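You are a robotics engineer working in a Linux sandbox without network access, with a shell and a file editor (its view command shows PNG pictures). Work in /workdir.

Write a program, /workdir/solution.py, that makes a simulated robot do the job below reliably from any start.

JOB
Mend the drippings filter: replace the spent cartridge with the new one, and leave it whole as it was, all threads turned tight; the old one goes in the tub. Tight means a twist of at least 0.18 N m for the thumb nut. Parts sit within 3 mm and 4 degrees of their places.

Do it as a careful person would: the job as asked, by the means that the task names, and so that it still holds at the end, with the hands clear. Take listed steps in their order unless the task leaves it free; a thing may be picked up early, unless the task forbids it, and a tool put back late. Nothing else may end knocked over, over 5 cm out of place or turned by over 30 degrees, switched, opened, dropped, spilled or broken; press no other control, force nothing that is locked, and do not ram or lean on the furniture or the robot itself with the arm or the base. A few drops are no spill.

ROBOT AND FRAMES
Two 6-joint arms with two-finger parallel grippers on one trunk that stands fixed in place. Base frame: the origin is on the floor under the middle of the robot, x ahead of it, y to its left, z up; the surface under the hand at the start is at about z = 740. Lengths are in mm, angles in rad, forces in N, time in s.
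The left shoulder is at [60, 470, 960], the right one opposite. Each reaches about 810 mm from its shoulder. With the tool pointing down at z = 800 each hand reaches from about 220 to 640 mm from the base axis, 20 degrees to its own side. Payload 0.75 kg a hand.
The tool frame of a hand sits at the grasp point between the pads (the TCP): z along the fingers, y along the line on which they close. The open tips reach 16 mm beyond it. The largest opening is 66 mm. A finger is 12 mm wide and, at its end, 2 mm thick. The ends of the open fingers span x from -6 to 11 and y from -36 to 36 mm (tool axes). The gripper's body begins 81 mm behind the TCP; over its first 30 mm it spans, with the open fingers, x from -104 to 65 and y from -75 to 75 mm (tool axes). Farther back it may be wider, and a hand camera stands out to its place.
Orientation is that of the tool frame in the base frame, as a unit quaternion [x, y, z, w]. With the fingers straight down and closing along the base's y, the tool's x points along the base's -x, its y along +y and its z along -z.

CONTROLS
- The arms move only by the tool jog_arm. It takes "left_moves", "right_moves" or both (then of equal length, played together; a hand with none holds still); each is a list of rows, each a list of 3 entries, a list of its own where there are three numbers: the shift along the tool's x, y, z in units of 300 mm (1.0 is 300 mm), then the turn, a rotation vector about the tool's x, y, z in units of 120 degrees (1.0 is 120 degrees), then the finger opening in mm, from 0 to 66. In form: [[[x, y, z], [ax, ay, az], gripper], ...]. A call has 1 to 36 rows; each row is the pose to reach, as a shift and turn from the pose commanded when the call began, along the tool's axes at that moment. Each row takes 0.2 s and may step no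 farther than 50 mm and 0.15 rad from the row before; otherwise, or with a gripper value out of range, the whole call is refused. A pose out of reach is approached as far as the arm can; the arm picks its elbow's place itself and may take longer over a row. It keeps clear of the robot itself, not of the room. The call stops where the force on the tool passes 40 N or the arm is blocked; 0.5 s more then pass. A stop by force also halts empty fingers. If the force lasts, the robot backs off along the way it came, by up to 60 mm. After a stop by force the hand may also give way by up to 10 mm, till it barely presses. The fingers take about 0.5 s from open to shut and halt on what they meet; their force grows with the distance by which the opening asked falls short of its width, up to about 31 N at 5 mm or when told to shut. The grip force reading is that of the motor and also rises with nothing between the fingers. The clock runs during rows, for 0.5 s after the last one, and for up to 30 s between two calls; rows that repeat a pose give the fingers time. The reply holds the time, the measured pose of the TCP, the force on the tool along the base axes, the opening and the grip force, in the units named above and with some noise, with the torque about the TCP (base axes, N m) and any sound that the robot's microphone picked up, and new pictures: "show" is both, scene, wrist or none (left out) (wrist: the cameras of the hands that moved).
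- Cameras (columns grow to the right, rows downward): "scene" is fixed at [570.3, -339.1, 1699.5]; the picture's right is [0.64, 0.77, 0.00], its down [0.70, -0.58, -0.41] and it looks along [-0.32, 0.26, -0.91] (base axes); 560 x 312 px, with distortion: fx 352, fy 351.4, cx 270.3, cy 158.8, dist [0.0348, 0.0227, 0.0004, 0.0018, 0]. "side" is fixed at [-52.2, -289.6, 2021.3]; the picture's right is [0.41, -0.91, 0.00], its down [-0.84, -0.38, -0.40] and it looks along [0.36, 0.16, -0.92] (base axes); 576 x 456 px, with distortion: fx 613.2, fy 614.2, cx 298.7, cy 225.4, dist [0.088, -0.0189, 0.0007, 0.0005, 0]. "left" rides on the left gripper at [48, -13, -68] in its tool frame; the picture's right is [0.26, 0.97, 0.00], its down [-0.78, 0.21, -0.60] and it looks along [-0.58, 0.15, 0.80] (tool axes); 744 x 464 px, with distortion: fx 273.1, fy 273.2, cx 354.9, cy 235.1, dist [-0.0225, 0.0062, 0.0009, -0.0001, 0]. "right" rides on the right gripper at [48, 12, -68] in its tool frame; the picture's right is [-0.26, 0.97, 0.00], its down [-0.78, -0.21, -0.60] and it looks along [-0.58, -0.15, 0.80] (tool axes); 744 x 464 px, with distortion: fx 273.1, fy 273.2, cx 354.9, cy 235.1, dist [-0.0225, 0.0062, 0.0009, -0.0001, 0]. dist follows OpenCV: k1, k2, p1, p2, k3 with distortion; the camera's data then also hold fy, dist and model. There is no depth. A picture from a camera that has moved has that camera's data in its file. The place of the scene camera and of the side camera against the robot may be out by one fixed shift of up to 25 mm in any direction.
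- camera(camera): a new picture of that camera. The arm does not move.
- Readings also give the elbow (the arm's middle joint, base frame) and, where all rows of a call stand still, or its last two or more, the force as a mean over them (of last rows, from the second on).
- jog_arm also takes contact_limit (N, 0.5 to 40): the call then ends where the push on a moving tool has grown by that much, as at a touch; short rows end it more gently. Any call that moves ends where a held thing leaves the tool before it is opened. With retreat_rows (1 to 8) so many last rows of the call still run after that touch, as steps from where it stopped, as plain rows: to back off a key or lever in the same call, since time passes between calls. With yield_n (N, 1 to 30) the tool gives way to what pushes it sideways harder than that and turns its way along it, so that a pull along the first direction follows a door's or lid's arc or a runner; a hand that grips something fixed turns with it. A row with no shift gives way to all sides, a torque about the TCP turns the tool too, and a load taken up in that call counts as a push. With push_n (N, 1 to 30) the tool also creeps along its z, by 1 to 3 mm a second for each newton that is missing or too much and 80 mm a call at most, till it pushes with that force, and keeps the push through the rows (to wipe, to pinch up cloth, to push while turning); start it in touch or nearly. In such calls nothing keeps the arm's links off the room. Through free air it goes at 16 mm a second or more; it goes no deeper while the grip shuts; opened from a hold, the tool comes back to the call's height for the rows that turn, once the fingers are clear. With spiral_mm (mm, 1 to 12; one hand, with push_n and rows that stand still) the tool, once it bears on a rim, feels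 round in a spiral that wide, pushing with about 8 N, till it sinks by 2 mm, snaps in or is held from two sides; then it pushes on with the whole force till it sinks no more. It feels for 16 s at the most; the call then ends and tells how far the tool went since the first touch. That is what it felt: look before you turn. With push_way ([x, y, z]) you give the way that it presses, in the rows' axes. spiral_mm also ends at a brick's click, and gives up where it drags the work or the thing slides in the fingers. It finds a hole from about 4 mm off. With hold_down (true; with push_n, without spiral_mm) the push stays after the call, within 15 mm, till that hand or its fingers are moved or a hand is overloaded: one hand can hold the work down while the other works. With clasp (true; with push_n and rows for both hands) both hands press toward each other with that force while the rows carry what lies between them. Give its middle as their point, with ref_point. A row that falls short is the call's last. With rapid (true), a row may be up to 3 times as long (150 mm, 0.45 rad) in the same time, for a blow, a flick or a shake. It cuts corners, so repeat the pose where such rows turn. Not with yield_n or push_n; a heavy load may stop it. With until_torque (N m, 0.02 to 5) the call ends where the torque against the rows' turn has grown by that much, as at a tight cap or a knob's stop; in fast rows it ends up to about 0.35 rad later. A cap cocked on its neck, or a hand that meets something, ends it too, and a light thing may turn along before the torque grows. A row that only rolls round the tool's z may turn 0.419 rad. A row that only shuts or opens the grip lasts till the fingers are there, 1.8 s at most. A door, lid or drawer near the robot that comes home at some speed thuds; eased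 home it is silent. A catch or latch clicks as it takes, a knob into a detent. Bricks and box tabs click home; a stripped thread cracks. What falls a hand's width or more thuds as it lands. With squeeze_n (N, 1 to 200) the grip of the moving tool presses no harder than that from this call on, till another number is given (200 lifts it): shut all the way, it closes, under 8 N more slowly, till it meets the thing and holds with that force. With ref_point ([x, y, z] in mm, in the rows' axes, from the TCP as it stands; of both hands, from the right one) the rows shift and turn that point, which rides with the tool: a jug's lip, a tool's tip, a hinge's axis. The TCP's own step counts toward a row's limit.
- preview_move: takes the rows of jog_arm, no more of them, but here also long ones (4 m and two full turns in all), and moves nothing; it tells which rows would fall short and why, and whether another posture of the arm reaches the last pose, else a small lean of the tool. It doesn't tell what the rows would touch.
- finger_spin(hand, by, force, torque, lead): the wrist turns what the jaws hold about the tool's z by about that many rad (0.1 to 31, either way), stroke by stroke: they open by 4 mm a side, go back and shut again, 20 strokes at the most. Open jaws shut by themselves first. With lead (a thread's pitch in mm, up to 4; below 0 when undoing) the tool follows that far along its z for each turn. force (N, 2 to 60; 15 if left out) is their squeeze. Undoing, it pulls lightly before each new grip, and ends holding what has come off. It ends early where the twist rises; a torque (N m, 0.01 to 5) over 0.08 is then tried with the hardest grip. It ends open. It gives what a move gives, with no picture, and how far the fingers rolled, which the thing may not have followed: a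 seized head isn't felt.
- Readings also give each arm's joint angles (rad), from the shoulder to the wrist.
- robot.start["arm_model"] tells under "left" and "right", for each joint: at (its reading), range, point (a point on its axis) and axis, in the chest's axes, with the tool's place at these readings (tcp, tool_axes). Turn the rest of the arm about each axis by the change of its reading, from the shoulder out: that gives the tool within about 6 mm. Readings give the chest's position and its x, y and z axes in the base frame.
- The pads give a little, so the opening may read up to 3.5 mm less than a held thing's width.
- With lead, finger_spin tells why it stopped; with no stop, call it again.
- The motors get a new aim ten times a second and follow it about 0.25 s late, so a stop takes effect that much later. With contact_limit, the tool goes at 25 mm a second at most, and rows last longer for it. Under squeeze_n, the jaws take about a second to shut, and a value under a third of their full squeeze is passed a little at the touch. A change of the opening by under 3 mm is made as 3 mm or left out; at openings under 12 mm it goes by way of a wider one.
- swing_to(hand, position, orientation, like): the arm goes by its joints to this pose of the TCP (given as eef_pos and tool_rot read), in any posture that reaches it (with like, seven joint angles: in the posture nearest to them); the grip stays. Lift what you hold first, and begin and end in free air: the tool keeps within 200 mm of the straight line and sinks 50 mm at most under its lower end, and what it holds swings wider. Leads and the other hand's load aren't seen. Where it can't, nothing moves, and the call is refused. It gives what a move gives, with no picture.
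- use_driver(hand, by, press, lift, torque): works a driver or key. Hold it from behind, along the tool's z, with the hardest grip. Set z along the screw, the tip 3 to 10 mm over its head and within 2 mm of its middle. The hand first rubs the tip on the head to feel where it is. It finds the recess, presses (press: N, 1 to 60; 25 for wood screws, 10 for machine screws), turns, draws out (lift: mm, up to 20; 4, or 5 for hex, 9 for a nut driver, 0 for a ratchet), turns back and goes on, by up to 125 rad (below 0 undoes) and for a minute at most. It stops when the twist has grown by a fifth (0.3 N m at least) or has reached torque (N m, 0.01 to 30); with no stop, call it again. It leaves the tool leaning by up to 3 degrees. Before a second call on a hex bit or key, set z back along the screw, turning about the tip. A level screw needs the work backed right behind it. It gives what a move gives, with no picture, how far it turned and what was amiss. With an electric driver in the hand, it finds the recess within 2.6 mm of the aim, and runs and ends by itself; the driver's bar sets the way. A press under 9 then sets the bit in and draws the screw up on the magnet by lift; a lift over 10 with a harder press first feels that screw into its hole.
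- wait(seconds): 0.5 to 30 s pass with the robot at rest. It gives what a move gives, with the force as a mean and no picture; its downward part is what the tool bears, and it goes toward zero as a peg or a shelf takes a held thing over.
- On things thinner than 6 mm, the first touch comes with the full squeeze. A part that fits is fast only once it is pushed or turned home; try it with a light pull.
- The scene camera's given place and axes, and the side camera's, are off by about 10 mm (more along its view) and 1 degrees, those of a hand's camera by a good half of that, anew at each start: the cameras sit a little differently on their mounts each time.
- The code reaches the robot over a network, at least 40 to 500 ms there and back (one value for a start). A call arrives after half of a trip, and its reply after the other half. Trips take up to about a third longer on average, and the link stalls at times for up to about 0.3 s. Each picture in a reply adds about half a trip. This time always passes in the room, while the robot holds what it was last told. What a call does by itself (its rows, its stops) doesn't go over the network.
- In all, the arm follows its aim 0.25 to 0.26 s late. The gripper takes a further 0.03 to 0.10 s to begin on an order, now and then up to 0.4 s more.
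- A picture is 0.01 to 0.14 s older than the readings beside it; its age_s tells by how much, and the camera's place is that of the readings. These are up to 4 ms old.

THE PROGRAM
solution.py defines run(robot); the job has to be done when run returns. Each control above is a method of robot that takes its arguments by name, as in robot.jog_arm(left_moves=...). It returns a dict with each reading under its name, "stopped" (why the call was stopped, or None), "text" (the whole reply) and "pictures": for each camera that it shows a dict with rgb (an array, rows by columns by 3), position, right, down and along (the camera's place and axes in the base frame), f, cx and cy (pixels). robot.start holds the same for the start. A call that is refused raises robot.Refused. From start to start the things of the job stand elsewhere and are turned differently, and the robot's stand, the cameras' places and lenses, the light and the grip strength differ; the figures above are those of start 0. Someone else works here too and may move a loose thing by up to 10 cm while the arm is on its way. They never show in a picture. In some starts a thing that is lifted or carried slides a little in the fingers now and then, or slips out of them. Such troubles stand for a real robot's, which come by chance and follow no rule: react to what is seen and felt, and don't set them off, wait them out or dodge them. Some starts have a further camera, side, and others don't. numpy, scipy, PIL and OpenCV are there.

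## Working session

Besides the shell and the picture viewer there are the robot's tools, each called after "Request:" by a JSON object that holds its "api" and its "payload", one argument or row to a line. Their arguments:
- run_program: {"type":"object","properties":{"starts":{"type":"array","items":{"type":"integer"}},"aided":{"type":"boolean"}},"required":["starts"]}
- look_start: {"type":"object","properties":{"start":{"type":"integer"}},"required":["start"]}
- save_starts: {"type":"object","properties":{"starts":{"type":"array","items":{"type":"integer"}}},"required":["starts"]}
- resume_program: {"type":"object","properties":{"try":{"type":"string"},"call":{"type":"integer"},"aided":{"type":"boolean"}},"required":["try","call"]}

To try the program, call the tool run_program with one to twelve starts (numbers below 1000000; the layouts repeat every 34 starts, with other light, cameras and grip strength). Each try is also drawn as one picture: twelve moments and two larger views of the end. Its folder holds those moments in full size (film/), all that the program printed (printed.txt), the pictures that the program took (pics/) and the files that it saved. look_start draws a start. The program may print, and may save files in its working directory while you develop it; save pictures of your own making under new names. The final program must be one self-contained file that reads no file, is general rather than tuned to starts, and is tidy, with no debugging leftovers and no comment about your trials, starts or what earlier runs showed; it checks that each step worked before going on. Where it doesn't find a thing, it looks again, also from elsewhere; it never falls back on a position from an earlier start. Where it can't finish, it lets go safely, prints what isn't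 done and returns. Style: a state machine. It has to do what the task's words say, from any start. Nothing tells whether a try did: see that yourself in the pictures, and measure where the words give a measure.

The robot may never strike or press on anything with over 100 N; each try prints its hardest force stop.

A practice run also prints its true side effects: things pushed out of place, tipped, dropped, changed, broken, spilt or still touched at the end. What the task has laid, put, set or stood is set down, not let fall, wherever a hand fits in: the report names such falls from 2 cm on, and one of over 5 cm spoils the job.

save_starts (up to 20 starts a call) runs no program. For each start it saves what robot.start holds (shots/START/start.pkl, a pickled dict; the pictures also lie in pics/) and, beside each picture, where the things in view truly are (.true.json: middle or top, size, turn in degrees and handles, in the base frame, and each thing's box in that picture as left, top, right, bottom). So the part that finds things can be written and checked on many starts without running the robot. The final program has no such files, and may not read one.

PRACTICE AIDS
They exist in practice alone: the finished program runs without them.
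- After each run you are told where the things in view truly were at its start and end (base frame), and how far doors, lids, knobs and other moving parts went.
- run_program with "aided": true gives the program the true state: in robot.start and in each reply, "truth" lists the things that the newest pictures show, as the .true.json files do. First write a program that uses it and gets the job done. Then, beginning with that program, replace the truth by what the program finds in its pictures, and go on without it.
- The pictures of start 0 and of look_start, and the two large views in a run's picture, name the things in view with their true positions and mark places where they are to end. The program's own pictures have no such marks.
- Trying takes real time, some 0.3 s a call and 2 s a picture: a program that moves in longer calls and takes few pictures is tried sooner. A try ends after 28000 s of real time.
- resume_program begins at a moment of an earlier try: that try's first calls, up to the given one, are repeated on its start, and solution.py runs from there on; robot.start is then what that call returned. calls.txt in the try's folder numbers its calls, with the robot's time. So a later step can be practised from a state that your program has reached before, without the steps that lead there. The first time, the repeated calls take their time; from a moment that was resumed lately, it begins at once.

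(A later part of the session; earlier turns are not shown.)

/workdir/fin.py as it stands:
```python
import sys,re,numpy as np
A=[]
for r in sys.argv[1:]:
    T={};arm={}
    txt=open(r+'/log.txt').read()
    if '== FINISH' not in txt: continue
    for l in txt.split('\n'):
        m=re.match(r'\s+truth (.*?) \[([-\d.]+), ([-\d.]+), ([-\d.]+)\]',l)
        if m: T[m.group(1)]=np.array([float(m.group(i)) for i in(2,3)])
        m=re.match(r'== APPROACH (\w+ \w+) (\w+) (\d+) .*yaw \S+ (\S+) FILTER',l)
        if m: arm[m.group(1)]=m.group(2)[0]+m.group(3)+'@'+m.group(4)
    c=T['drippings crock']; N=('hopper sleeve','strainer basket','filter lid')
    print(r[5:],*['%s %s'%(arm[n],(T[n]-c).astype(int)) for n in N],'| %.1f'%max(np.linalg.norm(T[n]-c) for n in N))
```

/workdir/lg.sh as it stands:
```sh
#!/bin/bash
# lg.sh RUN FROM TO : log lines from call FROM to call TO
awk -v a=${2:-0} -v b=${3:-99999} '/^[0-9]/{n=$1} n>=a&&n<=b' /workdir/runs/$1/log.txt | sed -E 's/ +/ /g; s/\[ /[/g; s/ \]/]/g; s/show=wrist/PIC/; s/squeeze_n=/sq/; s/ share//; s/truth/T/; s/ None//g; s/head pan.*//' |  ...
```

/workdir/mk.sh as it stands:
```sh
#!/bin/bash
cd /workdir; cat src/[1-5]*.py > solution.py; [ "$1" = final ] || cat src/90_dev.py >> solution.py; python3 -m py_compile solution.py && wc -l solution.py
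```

Request:
{"api": "run_program", "payload": {
  "starts": [125,126,127,128,129,130,131,132,133,134,135,136],
  "aided": true
}}

```text
start 125: the program ran to its end; ended at 985 s after 490 calls; force stops 0; side effects: none; picture: runs/052_start125/film.png
truly, at the start (base frame, mm): drippings crock middle [318.0, 49.0, 816.0], turned -136.0 degrees; new cartridge middle [345.0, -167.0, 757.0], turned 113.0 degrees; hopper sleeve middle [318.0, 49.0, 875.0], turned -136.0 degrees; strainer basket middle [318.0, 49.0, 918.0], turned -136.0 degrees; filter lid middle [318.0, 49.0, 945.0], turned -136.0 degrees; scrap top [520.0, -243.0, 744.0], turned -97.0 degrees; tub middle [520.0, -243.0, 760.0], turned -97.0 degrees
truly, at the end (base frame, mm): drippings crock middle [317.0, 51.0, 816.0], turned -137.0 degrees; new cartridge middle [317.0, 51.0, 851.0], turned -174.0 degrees; hopper sleeve middle [317.0, 51.0, 875.0], turned -136.0 degrees; strainer basket middle [317.0, 51.0, 918.0], turned -136.0 degrees; filter lid middle [317.0, 51.0, 945.0], turned -136.0 degrees; spent cartridge middle [513.0, -248.0, 761.0], turned -177.0 degrees; scrap top [521.0, -243.0, 744.0], turned -97.0 degrees
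The new cartridge is in, the filter is whole and tight, and the spent one is in the tub.

start 126: the program ran to its end; ended at 763 s after 458 calls; force stops 0; side effects: none; picture: runs/052_start126/film.png
truly, at the start (base frame, mm): drippings crock middle [301.0, -71.0, 816.0], turned -93.0 degrees; new cartridge middle [501.0, -53.0, 757.0], turned 148.0 degrees; hopper sleeve middle [301.0, -71.0, 875.0], turned -93.0 degrees; strainer basket middle [301.0, -71.0, 918.0], turned -93.0 degrees; filter lid middle [301.0, -71.0, 945.0], turned -93.0 degrees; scrap top [370.0, -333.0, 744.0], turned -114.0 degrees; tub middle [370.0, -333.0, 760.0], turned -114.0 degrees
truly, at the end (base frame, mm): drippings crock middle [301.0, -72.0, 816.0], turned -93.0 degrees; new cartridge middle [301.0, -71.0, 851.0], turned 163.0 degrees; hopper sleeve middle [301.0, -72.0, 875.0], turned -90.0 degrees; strainer basket middle [301.0, -71.0, 918.0], turned -92.0 degrees; filter lid middle [301.0, -72.0, 945.0], turned -93.0 degrees; spent cartridge middle [367.0, -332.0, 761.0], turned -128.0 degrees; scrap top [372.0, -332.0, 744.0], turned -114.0 degrees; tub middle [372.0, -332.0, 760.0], turned -114.0 degrees; kit label middle [347.0, 650.0, 815.0], turned -90.0 degrees; label feeder middle [373.0, 650.0, 777.0], turned -90.0 degrees
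The new cartridge is in, the filter is whole and tight, and the spent one is in the tub.

start 127: the program ran to its end; ended at 754 s after 480 calls; force stops 0; side effects: none; picture: runs/052_start127/film.png
truly, at the start (base frame, mm): drippings crock middle [367.0, 87.0, 816.0], turned -103.0 degrees; new cartridge middle [445.0, -73.0, 757.0], turned 103.0 degrees; hopper sleeve middle [367.0, 87.0, 875.0], turned -103.0 degrees; strainer basket middle [367.0, 87.0, 918.0], turned -103.0 degrees; filter lid middle [367.0, 87.0, 945.0], turned -103.0 degrees; scrap top [334.0, -251.0, 744.0], turned -13.0 degrees; tub middle [334.0, -251.0, 760.0], turned -13.0 degrees
truly, at the end (base frame, mm): drippings crock middle [367.0, 87.0, 816.0], turned -103.0 degrees; new cartridge middle [367.0, 87.0, 851.0], turned 58.0 degrees; hopper sleeve middle [366.0, 88.0, 875.0], turned -106.0 degrees; strainer basket middle [367.0, 88.0, 918.0], turned -104.0 degrees; filter lid middle [367.0, 88.0, 945.0], turned -103.0 degrees; spent cartridge middle [332.0, -249.0, 761.0], turned -45.0 degrees; scrap top [336.0, -249.0, 744.0], turned -13.0 degrees; tub middle [336.0, -249.0, 760.0], turned -13.0 degrees
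truly, parts that move: green box right inner wall turns from 90 (shut) to 0 (open) degrees: 0 at the start, 0 to 0 on the way, 0 at the end
The new cartridge is in, the filter is whole and tight, and the spent one is in the tub.

start 128: the program ran to its end; ended at 879 s after 502 calls; force stops 0; side effects: none; picture: runs/052_start128/film.png
truly, at the start (base frame, mm): drippings crock middle [455.0, -54.0, 816.0], turned -81.0 degrees; new cartridge middle [356.0, 136.0, 757.0], turned -125.0 degrees; hopper sleeve middle [455.0, -54.0, 875.0], turned -81.0 degrees; strainer basket middle [455.0, -54.0, 918.0], turned -81.0 degrees; filter lid middle [455.0, -54.0, 945.0], turned -81.0 degrees; scrap top [258.0, -275.0, 744.0], turned -91.0 degrees; tub middle [258.0, -275.0, 760.0], turned -91.0 degrees
truly, at the end (base frame, mm): drippings crock middle [455.0, -55.0, 816.0], turned -82.0 degrees; red seal disc middle [455.0, -55.0, 831.0], turned -81.0 degrees; new cartridge middle [455.0, -55.0, 851.0], turned -70.0 degrees; hopper sleeve middle [455.0, -55.0, 875.0], turned -77.0 degrees; strainer basket middle [455.0, -55.0, 918.0], turned -78.0 degrees; filter lid middle [456.0, -55.0, 945.0], turned -81.0 degrees; spent cartridge middle [250.0, -265.0, 761.0], turned -16.0 degrees; scrap top [261.0, -271.0, 744.0], turned -91.0 degrees; tub middle [261.0, -271.0, 760.0], turned -91.0 degrees; label feeder middle [373.0, 650.0, 777.0], turned -90.0 degrees
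The new cartridge is in, the filter is whole and tight, and the spent one is in the tub.

start 129: the program ran to its end; ended at 842 s after 476 calls; force stops 0; side effects: none; picture: runs/052_start129/film.png
truly, at the start (base frame, mm): drippings crock middle [363.0, 21.0, 816.0], turned -124.0 degrees; new cartridge middle [306.0, -126.0, 757.0], turned -174.0 degrees; hopper sleeve middle [363.0, 21.0, 875.0], turned -124.0 degrees; strainer basket middle [363.0, 21.0, 918.0], turned -124.0 degrees; filter lid middle [363.0, 21.0, 945.0], turned -124.0 degrees; scrap top [402.0, -314.0, 744.0], turned -73.0 degrees; tub middle [402.0, -314.0, 760.0], turned -73.0 degrees
truly, at the end (base frame, mm): drippings crock middle [363.0, 22.0, 816.0], turned -124.0 degrees; new cartridge middle [363.0, 22.0, 851.0], turned 129.0 degrees; hopper sleeve middle [363.0, 22.0, 875.0], turned -127.0 degrees; strainer basket middle [364.0, 22.0, 918.0], turned -124.0 degrees; filter lid middle [363.0, 22.0, 945.0], turned -125.0 degrees; spent cartridge middle [395.0, -312.0, 761.0], turned -96.0 degrees; scrap top [403.0, -312.0, 744.0], turned -73.0 degrees; tub middle [403.0, -312.0, 760.0], turned -73.0 degrees; kit label middle [347.0, 650.0, 815.0], turned -90.0 degrees; label feeder middle [373.0, 650.0, 777.0], turned -90.0 degrees
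The new cartridge is in, the filter is whole and tight, and the spent one is in the tub.

start 130: the program ran to its end; ended at 795 s after 492 calls; force stops 0; side effects: none; picture: runs/052_start130/film.png
truly, at the start (base frame, mm): drippings crock middle [388.0, 56.0, 816.0], turned -106.0 degrees; new cartridge middle [549.0, -69.0, 757.0], turned -145.0 degrees; hopper sleeve middle [388.0, 56.0, 875.0], turned -106.0 degrees; strainer basket middle [388.0, 56.0, 918.0], turned -106.0 degrees; filter lid middle [388.0, 56.0, 945.0], turned -106.0 degrees; scrap top [384.0, -154.0, 744.0], turned -174.0 degrees; tub middle [384.0, -154.0, 760.0], turned -174.0 degrees
truly, at the end (base frame, mm): drippings crock middle [387.0, 56.0, 816.0], turned -106.0 degrees; new cartridge middle [387.0, 57.0, 851.0], turned -170.0 degrees; hopper sleeve middle [388.0, 57.0, 875.0], turned -107.0 degrees; strainer basket middle [388.0, 57.0, 918.0], turned -105.0 degrees; filter lid middle [388.0, 57.0, 945.0], turned -106.0 degrees; spent cartridge middle [380.0, -151.0, 761.0], turned -148.0 degrees; scrap top [385.0, -154.0, 744.0], turned -174.0 degrees; kit label middle [397.0, 600.0, 815.0], turned -90.0 degrees; label feeder middle [423.0, 600.0, 777.0], turned -90.0 degrees; tub middle [385.0, -154.0, 760.0], turned -174.0 degrees
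truly, parts that move: green box right inner wall turns from 90 (shut) to 0 (open) degrees: 0 at the start, 0 to 0 on the way, 0 at the end
The new cartridge is in, the filter is whole and tight, and the spent one is in the tub.

start 131: the program ran to its end; ended at 1035 s after 506 calls; force stops 0; side effects: none; picture: runs/052_start131/film.png
truly, at the start (base frame, mm): drippings crock middle [410.0, 28.0, 816.0], turned -160.0 degrees; new cartridge middle [240.0, -30.0, 757.0], turned 137.0 degrees; hopper sleeve middle [410.0, 28.0, 875.0], turned -160.0 degrees; strainer basket middle [410.0, 28.0, 918.0], turned -160.0 degrees; filter lid middle [410.0, 28.0, 945.0], turned -160.0 degrees; scrap top [523.0, -302.0, 744.0], turned -86.0 degrees; tub middle [523.0, -302.0, 760.0], turned -86.0 degrees
truly, at the end (base frame, mm): drippings crock middle [409.0, 29.0, 816.0], turned -161.0 degrees; hopper sleeve middle [409.0, 28.0, 875.0], turned -164.0 degrees; strainer basket middle [408.0, 29.0, 918.0], turned -161.0 degrees; filter lid middle [408.0, 29.0, 945.0], turned -155.0 degrees; spent cartridge middle [523.0, -303.0, 761.0], turned 179.0 degrees; scrap top [524.0, -301.0, 744.0], turned -86.0 degrees; tub middle [524.0, -301.0, 760.0], turned -86.0 degrees
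The new cartridge is in, the filter is whole and tight, and the spent one is in the tub.

start 132: the program ran to its end; ended at 990 s after 528 calls; force stops 0; side effects: none; picture: runs/052_start132/film.png
truly, at the start (base frame, mm): drippings crock middle [458.0, 64.0, 816.0], turned -51.0 degrees; new cartridge middle [576.0, -84.0, 757.0], turned 103.0 degrees; hopper sleeve middle [458.0, 64.0, 875.0], turned -51.0 degrees; strainer basket middle [458.0, 64.0, 918.0], turned -51.0 degrees; filter lid middle [458.0, 64.0, 945.0], turned -51.0 degrees; scrap top [425.0, -321.0, 744.0], turned -117.0 degrees; tub middle [425.0, -321.0, 760.0], turned -117.0 degrees
truly, at the end (base frame, mm): drippings crock middle [458.0, 65.0, 816.0], turned -51.0 degrees; new cartridge middle [458.0, 65.0, 851.0], turned 89.0 degrees; hopper sleeve middle [457.0, 65.0, 875.0], turned -62.0 degrees; strainer basket middle [458.0, 64.0, 918.0], turned -54.0 degrees; filter lid middle [458.0, 65.0, 945.0], turned -52.0 degrees; spent cartridge middle [425.0, -320.0, 761.0], turned -3.0 degrees; scrap top [428.0, -320.0, 744.0], turned -117.0 degrees; tub middle [428.0, -320.0, 760.0], turned -117.0 degrees
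truly, parts that move: green box right inner wall turns from 90 (shut) to 0 (open) degrees: 0 at the start, 0 to 0 on the way, 0 at the end
setback at call 422 MOUNT stopped in row 5 (left hand): the held thing left the tool; the commanded pose is now the measured one
setback at call 442 MOUNT stopped in row 5 (left hand): the held thing left the tool; the commanded pose is now the measured one
The new cartridge is in, the filter is whole and tight, and the spent one is in the tub.

start 133: the program ran to its end; ended at 774 s after 513 calls; force stops 0; side effects: none; picture: runs/052_start133/film.png
truly, at the start (base frame, mm): drippings crock middle [421.0, 59.0, 816.0], turned -65.0 degrees; new cartridge middle [555.0, 13.0, 757.0], turned 22.0 degrees; hopper sleeve middle [421.0, 59.0, 875.0], turned -65.0 degrees; strainer basket middle [421.0, 59.0, 918.0], turned -65.0 degrees; filter lid middle [421.0, 59.0, 945.0], turned -65.0 degrees; scrap top [450.0, -244.0, 744.0], turned -68.0 degrees; tub middle [450.0, -244.0, 760.0], turned -68.0 degrees
truly, at the end (base frame, mm): drippings crock middle [420.0, 59.0, 816.0], turned -65.0 degrees; new cartridge middle [420.0, 59.0, 851.0], turned 32.0 degrees; hopper sleeve middle [420.0, 60.0, 875.0], turned -68.0 degrees; strainer basket middle [420.0, 59.0, 918.0], turned -62.0 degrees; filter lid middle [421.0, 58.0, 945.0], turned -65.0 degrees; spent cartridge middle [438.0, -248.0, 761.0], turned -31.0 degrees; scrap top [441.0, -245.0, 744.0], turned -69.0 degrees; kit label middle [397.0, 650.0, 815.0], turned -90.0 degrees; tub middle [441.0, -245.0, 760.0], turned -69.0 degrees; label feeder middle [423.0, 650.0, 777.0], turned -90.0 degrees
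The new cartridge is in, the filter is whole and tight, and the spent one is in the tub.

start 134: the program ran to its end; ended at 765 s after 494 calls; force stops 0; side effects: none; picture: runs/052_start134/film.png
truly, at the start (base frame, mm): drippings crock middle [432.0, 55.0, 816.0], turned -114.0 degrees; new cartridge middle [459.0, -177.0, 757.0], turned -158.0 degrees; hopper sleeve middle [432.0, 55.0, 875.0], turned -114.0 degrees; strainer basket middle [432.0, 55.0, 918.0], turned -114.0 degrees; filter lid middle [432.0, 55.0, 945.0], turned -114.0 degrees; scrap top [318.0, -360.0, 744.0], turned -122.0 degrees; kit label middle [397.0, 600.0, 815.0], turned -90.0 degrees; label feeder middle [423.0, 600.0, 777.0], turned -90.0 degrees; green box right inner wall middle [354.0, 758.0, 741.0], turned to 0.0 degrees (shut 90.0, open 0.0); green box right wall top middle [354.0, 793.0, 741.0], turned to 0.0 degrees (shut 90.0, open 0.0); green box right outer wall middle [354.0, 829.0, 741.0], turned to 0.0 degrees (shut 90.0, open 0.0); green box right front ear middle [256.0, 835.0, 741.0], turned to -0.0 degrees (shut 90.0, open 0.0); green box right back ear middle [452.0, 835.0, 741.0], turned to 0.0 degrees (shut 90.0, open 0.0); tub middle [318.0, -360.0, 760.0], turned -122.0 degrees; green box right lid wing middle [552.0, 849.0, 741.0], turned to 0.0 degrees (shut 90.0, open 0.0); green box middle [354.0, 970.0, 741.0], turned -90.0 degrees
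truly, at the end (base frame, mm): drippings crock middle [430.0, 56.0, 816.0], turned -115.0 degrees; new cartridge middle [431.0, 56.0, 851.0], turned 158.0 degrees; hopper sleeve middle [431.0, 57.0, 875.0], turned -113.0 degrees; strainer basket middle [431.0, 55.0, 918.0], turned -114.0 degrees; filter lid middle [431.0, 56.0, 945.0], turned -113.0 degrees; spent cartridge middle [319.0, -356.0, 761.0], turned -65.0 degrees; scrap top [319.0, -359.0, 744.0], turned -122.0 degrees; tub middle [319.0, -359.0, 760.0], turned -122.0 degrees; kit label middle [397.0, 600.0, 815.0], turned -90.0 degrees; label feeder middle [423.0, 600.0, 777.0], turned -90.0 degrees
truly, parts that move: green box right inner wall turns from 90 (shut) to 0 (open) degrees: 0 at the start, 0 to 0 on the way, 0 at the end; green box right wall top turns from 90 (shut) to 0 (open) degrees: 0 at the start, 0 to 0 on the way, 0 at the end; green box right outer wall turns from 90 (shut) to 0 (open) degrees: 0 at the start, 0 to 0 on the way, 0 at the end; green box right front ear turns from 90 (shut) to 0 (open) degrees: -0 at the start, -0 to -0 on the way, -0 at the end; green box right back ear turns from 90 (shut) to 0 (open) degrees: 0 at the start, 0 to 0 on the way, 0 at the end; green box right lid wing turns from 90 (shut) to 0 (open) degrees: 0 at the start, 0 to 0 on the way, 0 at the end
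The new cartridge is in, the filter is whole and tight, and the spent one is in the tub.

start 135: the program ran to its end; ended at 894 s after 518 calls; force stops 0; side effects: none; picture: runs/052_start135/film.png
truly, at the start (base frame, mm): drippings crock middle [414.0, 9.0, 816.0], turned -90.0 degrees; new cartridge middle [487.0, -218.0, 757.0], turned -110.0 degrees; hopper sleeve middle [414.0, 9.0, 875.0], turned -90.0 degrees; strainer basket middle [414.0, 9.0, 918.0], turned -90.0 degrees; filter lid middle [414.0, 9.0, 945.0], turned -90.0 degrees; scrap top [397.0, -335.0, 744.0], turned -93.0 degrees; tub middle [397.0, -335.0, 760.0], turned -93.0 degrees
truly, at the end (base frame, mm): drippings crock middle [412.0, 10.0, 816.0], turned -91.0 degrees; new cartridge middle [413.0, 11.0, 851.0], turned -103.0 degrees; hopper sleeve middle [412.0, 11.0, 875.0], turned -90.0 degrees; strainer basket middle [413.0, 11.0, 918.0], turned -90.0 degrees; filter lid middle [413.0, 12.0, 945.0], turned -89.0 degrees; spent cartridge middle [400.0, -333.0, 761.0], turned -62.0 degrees; scrap top [397.0, -334.0, 744.0], turned -93.0 degrees; kit label middle [347.0, 600.0, 815.0], turned -90.0 degrees; tub middle [397.0, -334.0, 760.0], turned -93.0 degrees; label feeder middle [373.0, 600.0, 777.0], turned -90.0 degrees
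The new cartridge is in, the filter is whole and tight, and the spent one is in the tub.

start 136: the program ran to its end; ended at 887 s after 503 calls; force stops 0; side effects: none; picture: runs/052_start136/film.png
truly, at the start (base frame, mm): drippings crock middle [397.0, 43.0, 816.0], turned -112.0 degrees; new cartridge middle [396.0, -121.0, 757.0], turned -10.0 degrees; hopper sleeve middle [397.0, 43.0, 875.0], turned -112.0 degrees; strainer basket middle [397.0, 43.0, 918.0], turned -112.0 degrees; filter lid middle [397.0, 43.0, 945.0], turned -112.0 degrees; scrap top [355.0, -305.0, 744.0], turned -113.0 degrees; tub middle [355.0, -305.0, 760.0], turned -113.0 degrees
truly, at the end (base frame, mm): drippings crock middle [398.0, 43.0, 816.0], turned -112.0 degrees; new cartridge middle [398.0, 43.0, 851.0], turned 30.0 degrees; hopper sleeve middle [397.0, 43.0, 875.0], turned -117.0 degrees; strainer basket middle [397.0, 42.0, 918.0], turned -111.0 degrees; filter lid middle [398.0, 43.0, 945.0], turned -111.0 degrees; spent cartridge middle [353.0, -299.0, 761.0], turned -58.0 degrees; scrap top [355.0, -305.0, 744.0], turned -113.0 degrees; tub middle [355.0, -305.0, 760.0], turned -113.0 degrees
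truly, parts that move: green box right back ear turns from 90 (shut) to 0 (open) degrees: 0 at the start, 0 to 0 on the way, 0 at the end; green box right lid wing turns from 90 (shut) to 0 (open) degrees: 0 at the start, 0 to 0 on the way, 0 at the end
The new cartridge is in, the filter is whole and tight, and the spent one is in the tub.
```

```bash
cd /workdir; python3 fin.py runs/052_* | cut -c1-200; python3 tight.py runs/052_* | cut -c1-160; ./lg.sh 052_start132 416 470 | grep -E "^==|T (new|hopper|clamp|thumb|strain|filter)|stopped" | cut -c1-130
```

```text
052_start125 l0@-38 [0 0] l0@-58 [0 0] l0@-58 [0 0] | 0.0
052_start126 r0@59 [0 0] r0@59 [0 1] r0@59 [0 0] | 1.0
052_start127 l0@-32 [-1  1] l0@-52 [0 1] l0@-52 [0 1] | 1.4
052_start128 r0@-13 [0 0] r15@47 [0 0] r15@47 [1 0] | 1.0
052_start129 l0@4 [0 0] l15@-56 [1 0] l15@-56 [0 0] | 1.0
052_start130 l0@-12 [1 1] l15@-52 [1 1] l15@-52 [1 1] | 1.4
052_start131 l0@8 [ 0 -1] l15@-52 [-1  0] l15@-52 [-1  0] | 1.0
052_start132 l0@13 [-1  0] l15@-47 [ 0 -1] l15@-47 [0 0] | 1.0
052_start133 l0@10 [0 1] l15@-50 [0 0] l15@-50 [ 1 -1] | 1.4
052_start134 l0@12 [1 1] l15@-48 [ 1 -1] l15@-48 [1 0] | 1.4
052_start135 l0@7 [0 1] l15@-53 [1 1] l15@-53 [1 2] | 2.2
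052_start136 l0@7 [-1  0] l0@-53 [-1 -1] l15@-53 [0 0] | 1.4
052_start125 NOSTOP (95|318,49,-136) (155|318,50,-136) (-143|318,50,-136) (-83|318,50,-136) (-23|318,50,-136) (37|318,50,-136) (97|318,50,-136) 5 4 2 3 2 2 7 0 
052_start126 grip 33 Fz 16 (-131|301,-71,-93) (-129|301,-72,-93) STOP (109|301,-72,-93) 14 25 25 33 32 36 (82|300,-72,-93) (82|301,-72,-93)
052_start127 grip 33 Fz 10 (158|367,87,-103) (160|367,87,-103) STOP (53|367,87,-103) 9 16 11 28 29 34 31 (23|367,87,-103) (23|367,87,-103)
052_start128 grip 33 Fz 18 (-126|455,-54,-81) (-124|455,-55,-81) STOP (116|455,-55,-81) 15 11 18 21 16 20 16 19 24 41 28 (69|455,-55,-82) (69|454,-55,-82)
052_start129 grip 34 Fz 17 (-139|363,21,-124) (-122|363,22,-124) STOP (87|363,22,-124) 15 24 24 31 31 33 (60|363,22,-124) (60|363,22,-124)
052_start130 grip 33 Fz 12 (-135|388,56,-106) (-132|388,56,-106) STOP (115|388,56,-106) 10 16 19 23 21 27 27 28 24 20 14 21 31 35 38 (79|387,56,-106) (79|387,56
052_start131 NOSTOP (158|409,28,-160) (-140|409,28,-160) (-80|409,28,-160) (-19|409,28,-160) (41|409,28,-160) (98|409,28,-160) (161|409,28,-161) 0 8 5 7 8 6 6 1
052_start132 grip 33 Fz 16 (-126|458,64,-51) (-123|458,64,-51) STOP (103|458,65,-51) 14 16 10 19 18 21 29 29 38 (74|458,65,-51) (74|458,65,-51)
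052_start133 grip 29 Fz 14 (94|420,59,-64) (98|420,59,-64) STOP (-31|420,59,-64) 14 13 18 22 29 29 34 34 (-63|420,59,-65) (-63|420,59,-65)
052_start134 grip 33 Fz 11 (-126|431,56,-114) (-125|431,56,-115) STOP (103|431,56,-115) 18 19 13 22 22 25 24 27 28 36 42 (79|430,56,-115) (79|430,56,-115)
052_start135 grip 33 Fz 12 (175|413,10,-90) (177|413,10,-90) STOP (79|413,10,-90) 11 13 12 16 20 25 22 27 37 26 29 44 (30|412,10,-91) (30|412,10,-91)
052_start136 grip 33 Fz 15 (-134|397,43,-111) (-129|397,43,-111) STOP (108|397,43,-111) 11 18 18 22 25 20 27 28 28 28 34 36 (64|397,43,-112) (63|398,43,-112)
== GRASP hopper sleeve rise 0.3
 T hopper sleeve [324.0, 212.0, 816.0] -111.0 1
== MOUNT hopper sleeve rise 0.3
422 l 19 t 789.1 [385.3 204.3 945.5] [-0.5 0.] F [5 -4 4] Tz 0.03 roll 0.11 gap 0.0 stopped in row 5 (left hand): the held thing l
== SETBACK stopped in row 5 (left hand): the held thing left the tool; the commanded pose is now the measured one
== RECOVER hopper sleeve rise 0.3
== CHOOSE rise 0.3
== SEARCH hopper sleeve rise 0.3
 T hopper sleeve [378.0, 290.0, 795.0] -100.0 0
== CHOOSE rise 0.3
== APPROACH hopper sleeve left 0 w3 yaw -30 13 FILTER [454. 53. 819.] rise 0.3
== GRASP hopper sleeve rise 0.3
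 T hopper sleeve [377.0, 293.0, 796.0] -99.0 1
== MOUNT hopper sleeve rise 0.3
442 l 19 t 830.7 [419.3 283. 942.2] [-0.5 -0.5] F [-1 0 0] Tz -0.03 roll 0.04 gap 0.0 stopped in row 5 (left hand): the held thing
== SETBACK stopped in row 5 (left hand): the held thing left the tool; the commanded pose is now the measured one
== RECOVER hopper sleeve rise 0.3
== CHOOSE rise 0.3
== SEARCH hopper sleeve rise 0.3
 T hopper sleeve [400.0, 381.0, 795.0] -90.0 0
== CHOOSE rise 0.3
== APPROACH hopper sleeve left 0 w3 yaw -16 13 FILTER [454. 53. 819.] rise 0.3
== GRASP hopper sleeve rise 0.3
 T hopper sleeve [399.0, 383.0, 817.0] -92.0 1
== MOUNT hopper sleeve rise 0.3
 T hopper sleeve [458.0, 65.0, 963.0] -62.0 0
 T hopper sleeve [458.0, 65.0, 884.0] -59.0 1
```

View /workdir/runs/052_start132/film.png

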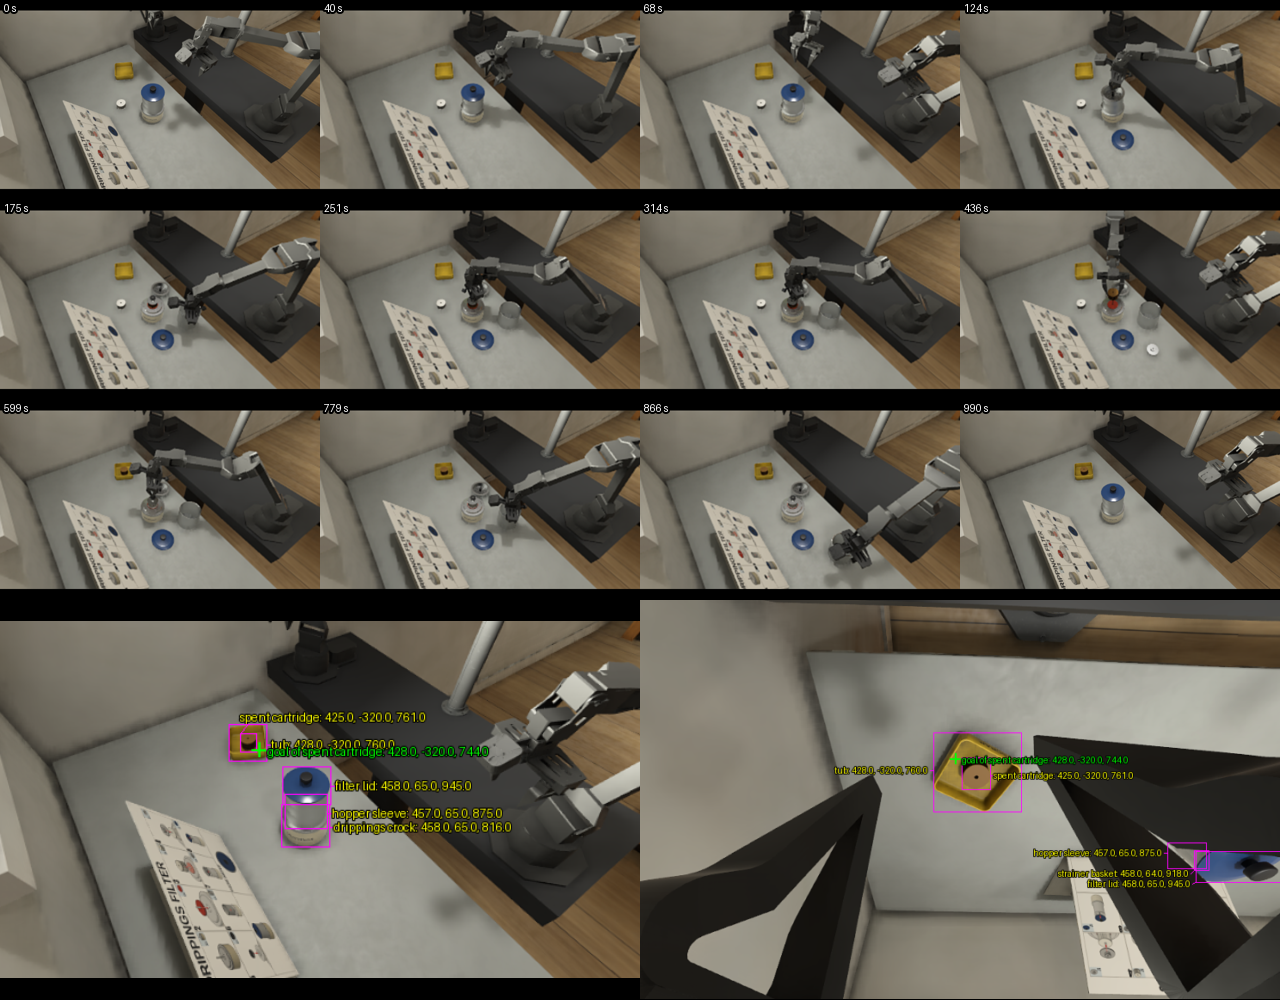

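```bash
cd /workdir && for s in 125 131; do awk '/^== TIGHTEN/{f=1} /^== CHOOSE/{f=0} f' runs/052_start$s/log.txt | sed -E 's/ +/ /g' | grep -E "until|truth thumb|^[0-9]+ . [4-6] t" | tail -42 | sed -E 's/t [0-9.]+ \[[^]]*\] \[[^]]*\]//; s/head pan.*//' | cut -c1-80 | paste - - ; echo; done
```

```text
327 l 13 until_torque=0.1  F [ 2 -5 12] Tz 0.03 roll -2.59 gap 26.8 	 truth thumb nut [318.0, 49.0, 893.0] -41.0 0
336 l 13 until_torque=0.1  F [ 2 -5 10] Tz 0.06 roll -2.59 gap 26.8 	 truth thumb nut [318.0, 50.0, 892.0] 19.0 0
344 l 13 until_torque=0.1  F [ 1 -1 9] Tz 0.01 roll -2.58 gap 27.2 	 truth thumb nut [318.0, 50.0, 891.0] 81.0 0
352 l 13 until_torque=0.1  F [ 3 -6 10] Tz 0.0 roll -2.58 gap 27.2 	 truth thumb nut [318.0, 50.0, 890.0] 141.0 0
361 l 13 until_torque=0.1  F [ 4 -6 11] Tz 0.06 roll -2.59 gap 27.2 	 truth thumb nut [318.0, 50.0, 889.0] -159.0 0
369 l 21 until_torque=0.1  F [ 1 -1 9] Tz 0.03 roll -2.59 gap 27.2 	 truth thumb nut [318.0, 50.0, 888.0] -99.0 0
376 l 21 until_torque=0.1  F [ 4 -6 12] Tz 0.03 roll -2.59 gap 27.2 	 truth thumb nut [318.0, 50.0, 888.0] -39.0 0
384 l 6  F [ 0 0 12] Tz 0.05 roll 2.44 gap 26.8 	385 l 6  F [ 0 -1 12] Tz 0.04 roll 2.30 gap 26.8 
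386 l 6  F [-1 -2 11] Tz 0.02 roll 2.14 gap 26.8 	387 l 6  F [ 0 -1 12] Tz 0.03 roll 2.00 gap 26.8 
388 l 6  F [ 2 -3 13] Tz 0.02 roll 1.84 gap 26.8 	389 l 6  F [ 4 -7 14] Tz 0.02 roll 1.69 gap 26.8 
390 l 6  F [ 5 -8 14] Tz 0.07 roll 1.54 gap 26.8 	391 l 6  F [ 6 -8 14] Tz 0.0 roll 1.40 gap 26.8 
392 l 6  F [ 5 -6 14] Tz 0.05 roll 1.24 gap 26.8 	393 l 6  F [ 5 -8 14] Tz 0.03 roll 1.10 gap 26.8 
399 l 6  F [ 3 -4 12] Tz 0.12 roll 0.20 gap 26.8 	400 l 6  F [ 3 -6 13] Tz 0.23 roll 0.06 gap 26.8 
401 l 4  F [ 3 -4 13] Tz 0.25 roll 0.01 gap 26.8 	402 l 4  F [ 3 -4 12] Tz 0.31 roll -0.04 gap 26.8 
403 l 4  F [ 2 -4 12] Tz 0.31 roll -0.08 gap 26.8 	404 l 4  F [ 1 -4 12] Tz 0.22 roll -0.14 gap 26.8 
405 l 4  F [ 2 -3 10] Tz 0.35 roll -0.18 gap 26.8 	406 l 4  F [ 4 -8 14] Tz 0.21 roll -0.24 gap 27.2 
407 l 4  F [-1 0 11] Tz 0.43 roll -0.28 gap 27.2 	 truth thumb nut [317.0, 51.0, 887.0] 159.0 0

335 l 13 until_torque=0.1  F [ 2 -3 10] Tz 0.06 roll -2.59 gap 26.9 	 truth thumb nut [409.0, 28.0, 893.0] -2.0 0
345 l 13 until_torque=0.1  F [ 4 -4 13] Tz 0.02 roll -2.59 gap 26.9 	 truth thumb nut [409.0, 28.0, 892.0] 60.0 0
355 l 13 until_torque=0.1  F [0 1 9] Tz 0.02 roll -2.59 gap 27.1 	 truth thumb nut [409.0, 28.0, 891.0] 120.0 0
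362 l 13 until_torque=0.1  F [ 9 -13 16] Tz 0.05 roll -2.59 gap 27.1 	 truth thumb nut [409.0, 28.0, 890.0] -179.0 0
370 l 13 until_torque=0.1  F [ 10 -11 14] Tz 0.09 roll -2.59 gap 27.1 	 truth thumb nut [409.0, 28.0, 889.0] -119.0 0
378 l 21 until_torque=0.1  F [ 13 -14 11] Tz 0.05 roll -2.59 gap 24.8 	 truth thumb nut [409.0, 28.0, 888.0] -62.0 0
387 l 21 until_torque=0.1  F [-9 12 3] Tz 0.05 roll -2.59 gap 27.1 	 truth thumb nut [409.0, 28.0, 888.0] 0.0 0
395 l 6  F [-1 3 11] Tz 0.0 roll 2.44 gap 26.9 	396 l 6  F [ 0 1 12] Tz 0.08 roll 2.29 gap 26.9 
397 l 6  F [-4 4 10] Tz 0.05 roll 2.14 gap 26.9 	398 l 6  F [ 12 -13 18] Tz 0.07 roll 1.99 gap 26.9 
399 l 6  F [ 7 -8 16] Tz 0.08 roll 1.84 gap 26.9 	400 l 6  F [ 3 -4 13] Tz 0.06 roll 1.69 gap 26.9 
401 l 6  F [ 2 -2 12] Tz 0.06 roll 1.54 gap 26.9 	402 l 6  F [ 13 -14 17] Tz 0.1 roll 1.39 gap 26.9 
403 l 6  F [ 5 -4 14] Tz 0.06 roll 1.24 gap 26.9 	404 l 6  F [ 12 -14 18] Tz 0.13 roll 1.10 gap 26.9 
410 l 4  F [-2 2 8] Tz 0.23 roll 0.31 gap 26.7 	411 l 4  F [ 6 -8 15] Tz 0.23 roll 0.26 gap 26.7 
412 l 4  F [ 12 -16 17] Tz 0.28 roll 0.21 gap 26.7 	413 l 4  F [ 12 -16 17] Tz 0.34 roll 0.16 gap 26.7 
414 l 4  F [ 12 -16 17] Tz 0.29 roll 0.11 gap 26.7 	415 l 4  F [ 12 -16 18] Tz 0.33 roll 0.06 gap 26.9 
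 truth thumb nut [409.0, 29.0, 887.0] -146.0 0	
```

```bash
cd /workdir && ./mk.sh final && cp solution.py tmp/final_a.py && grep -n -i -E "truth|pickle|open\(|debug|trial|start[0-9]|print\(" solution.py; tail -5 solution.py
```

```text
1972 solution.py
1948:        print("The new cartridge is in, the filter is whole and tight, and the spent one is in the tub.")
1963:            print(f"The hand couldn't be drawn back: {trouble}.")
1967:        print(f"Given up, as {self.failure}. Not done: {'; '.join(undone) or 'the last check'}.")
        return State.DONE


def run(robot):
    Job(robot).run()
```

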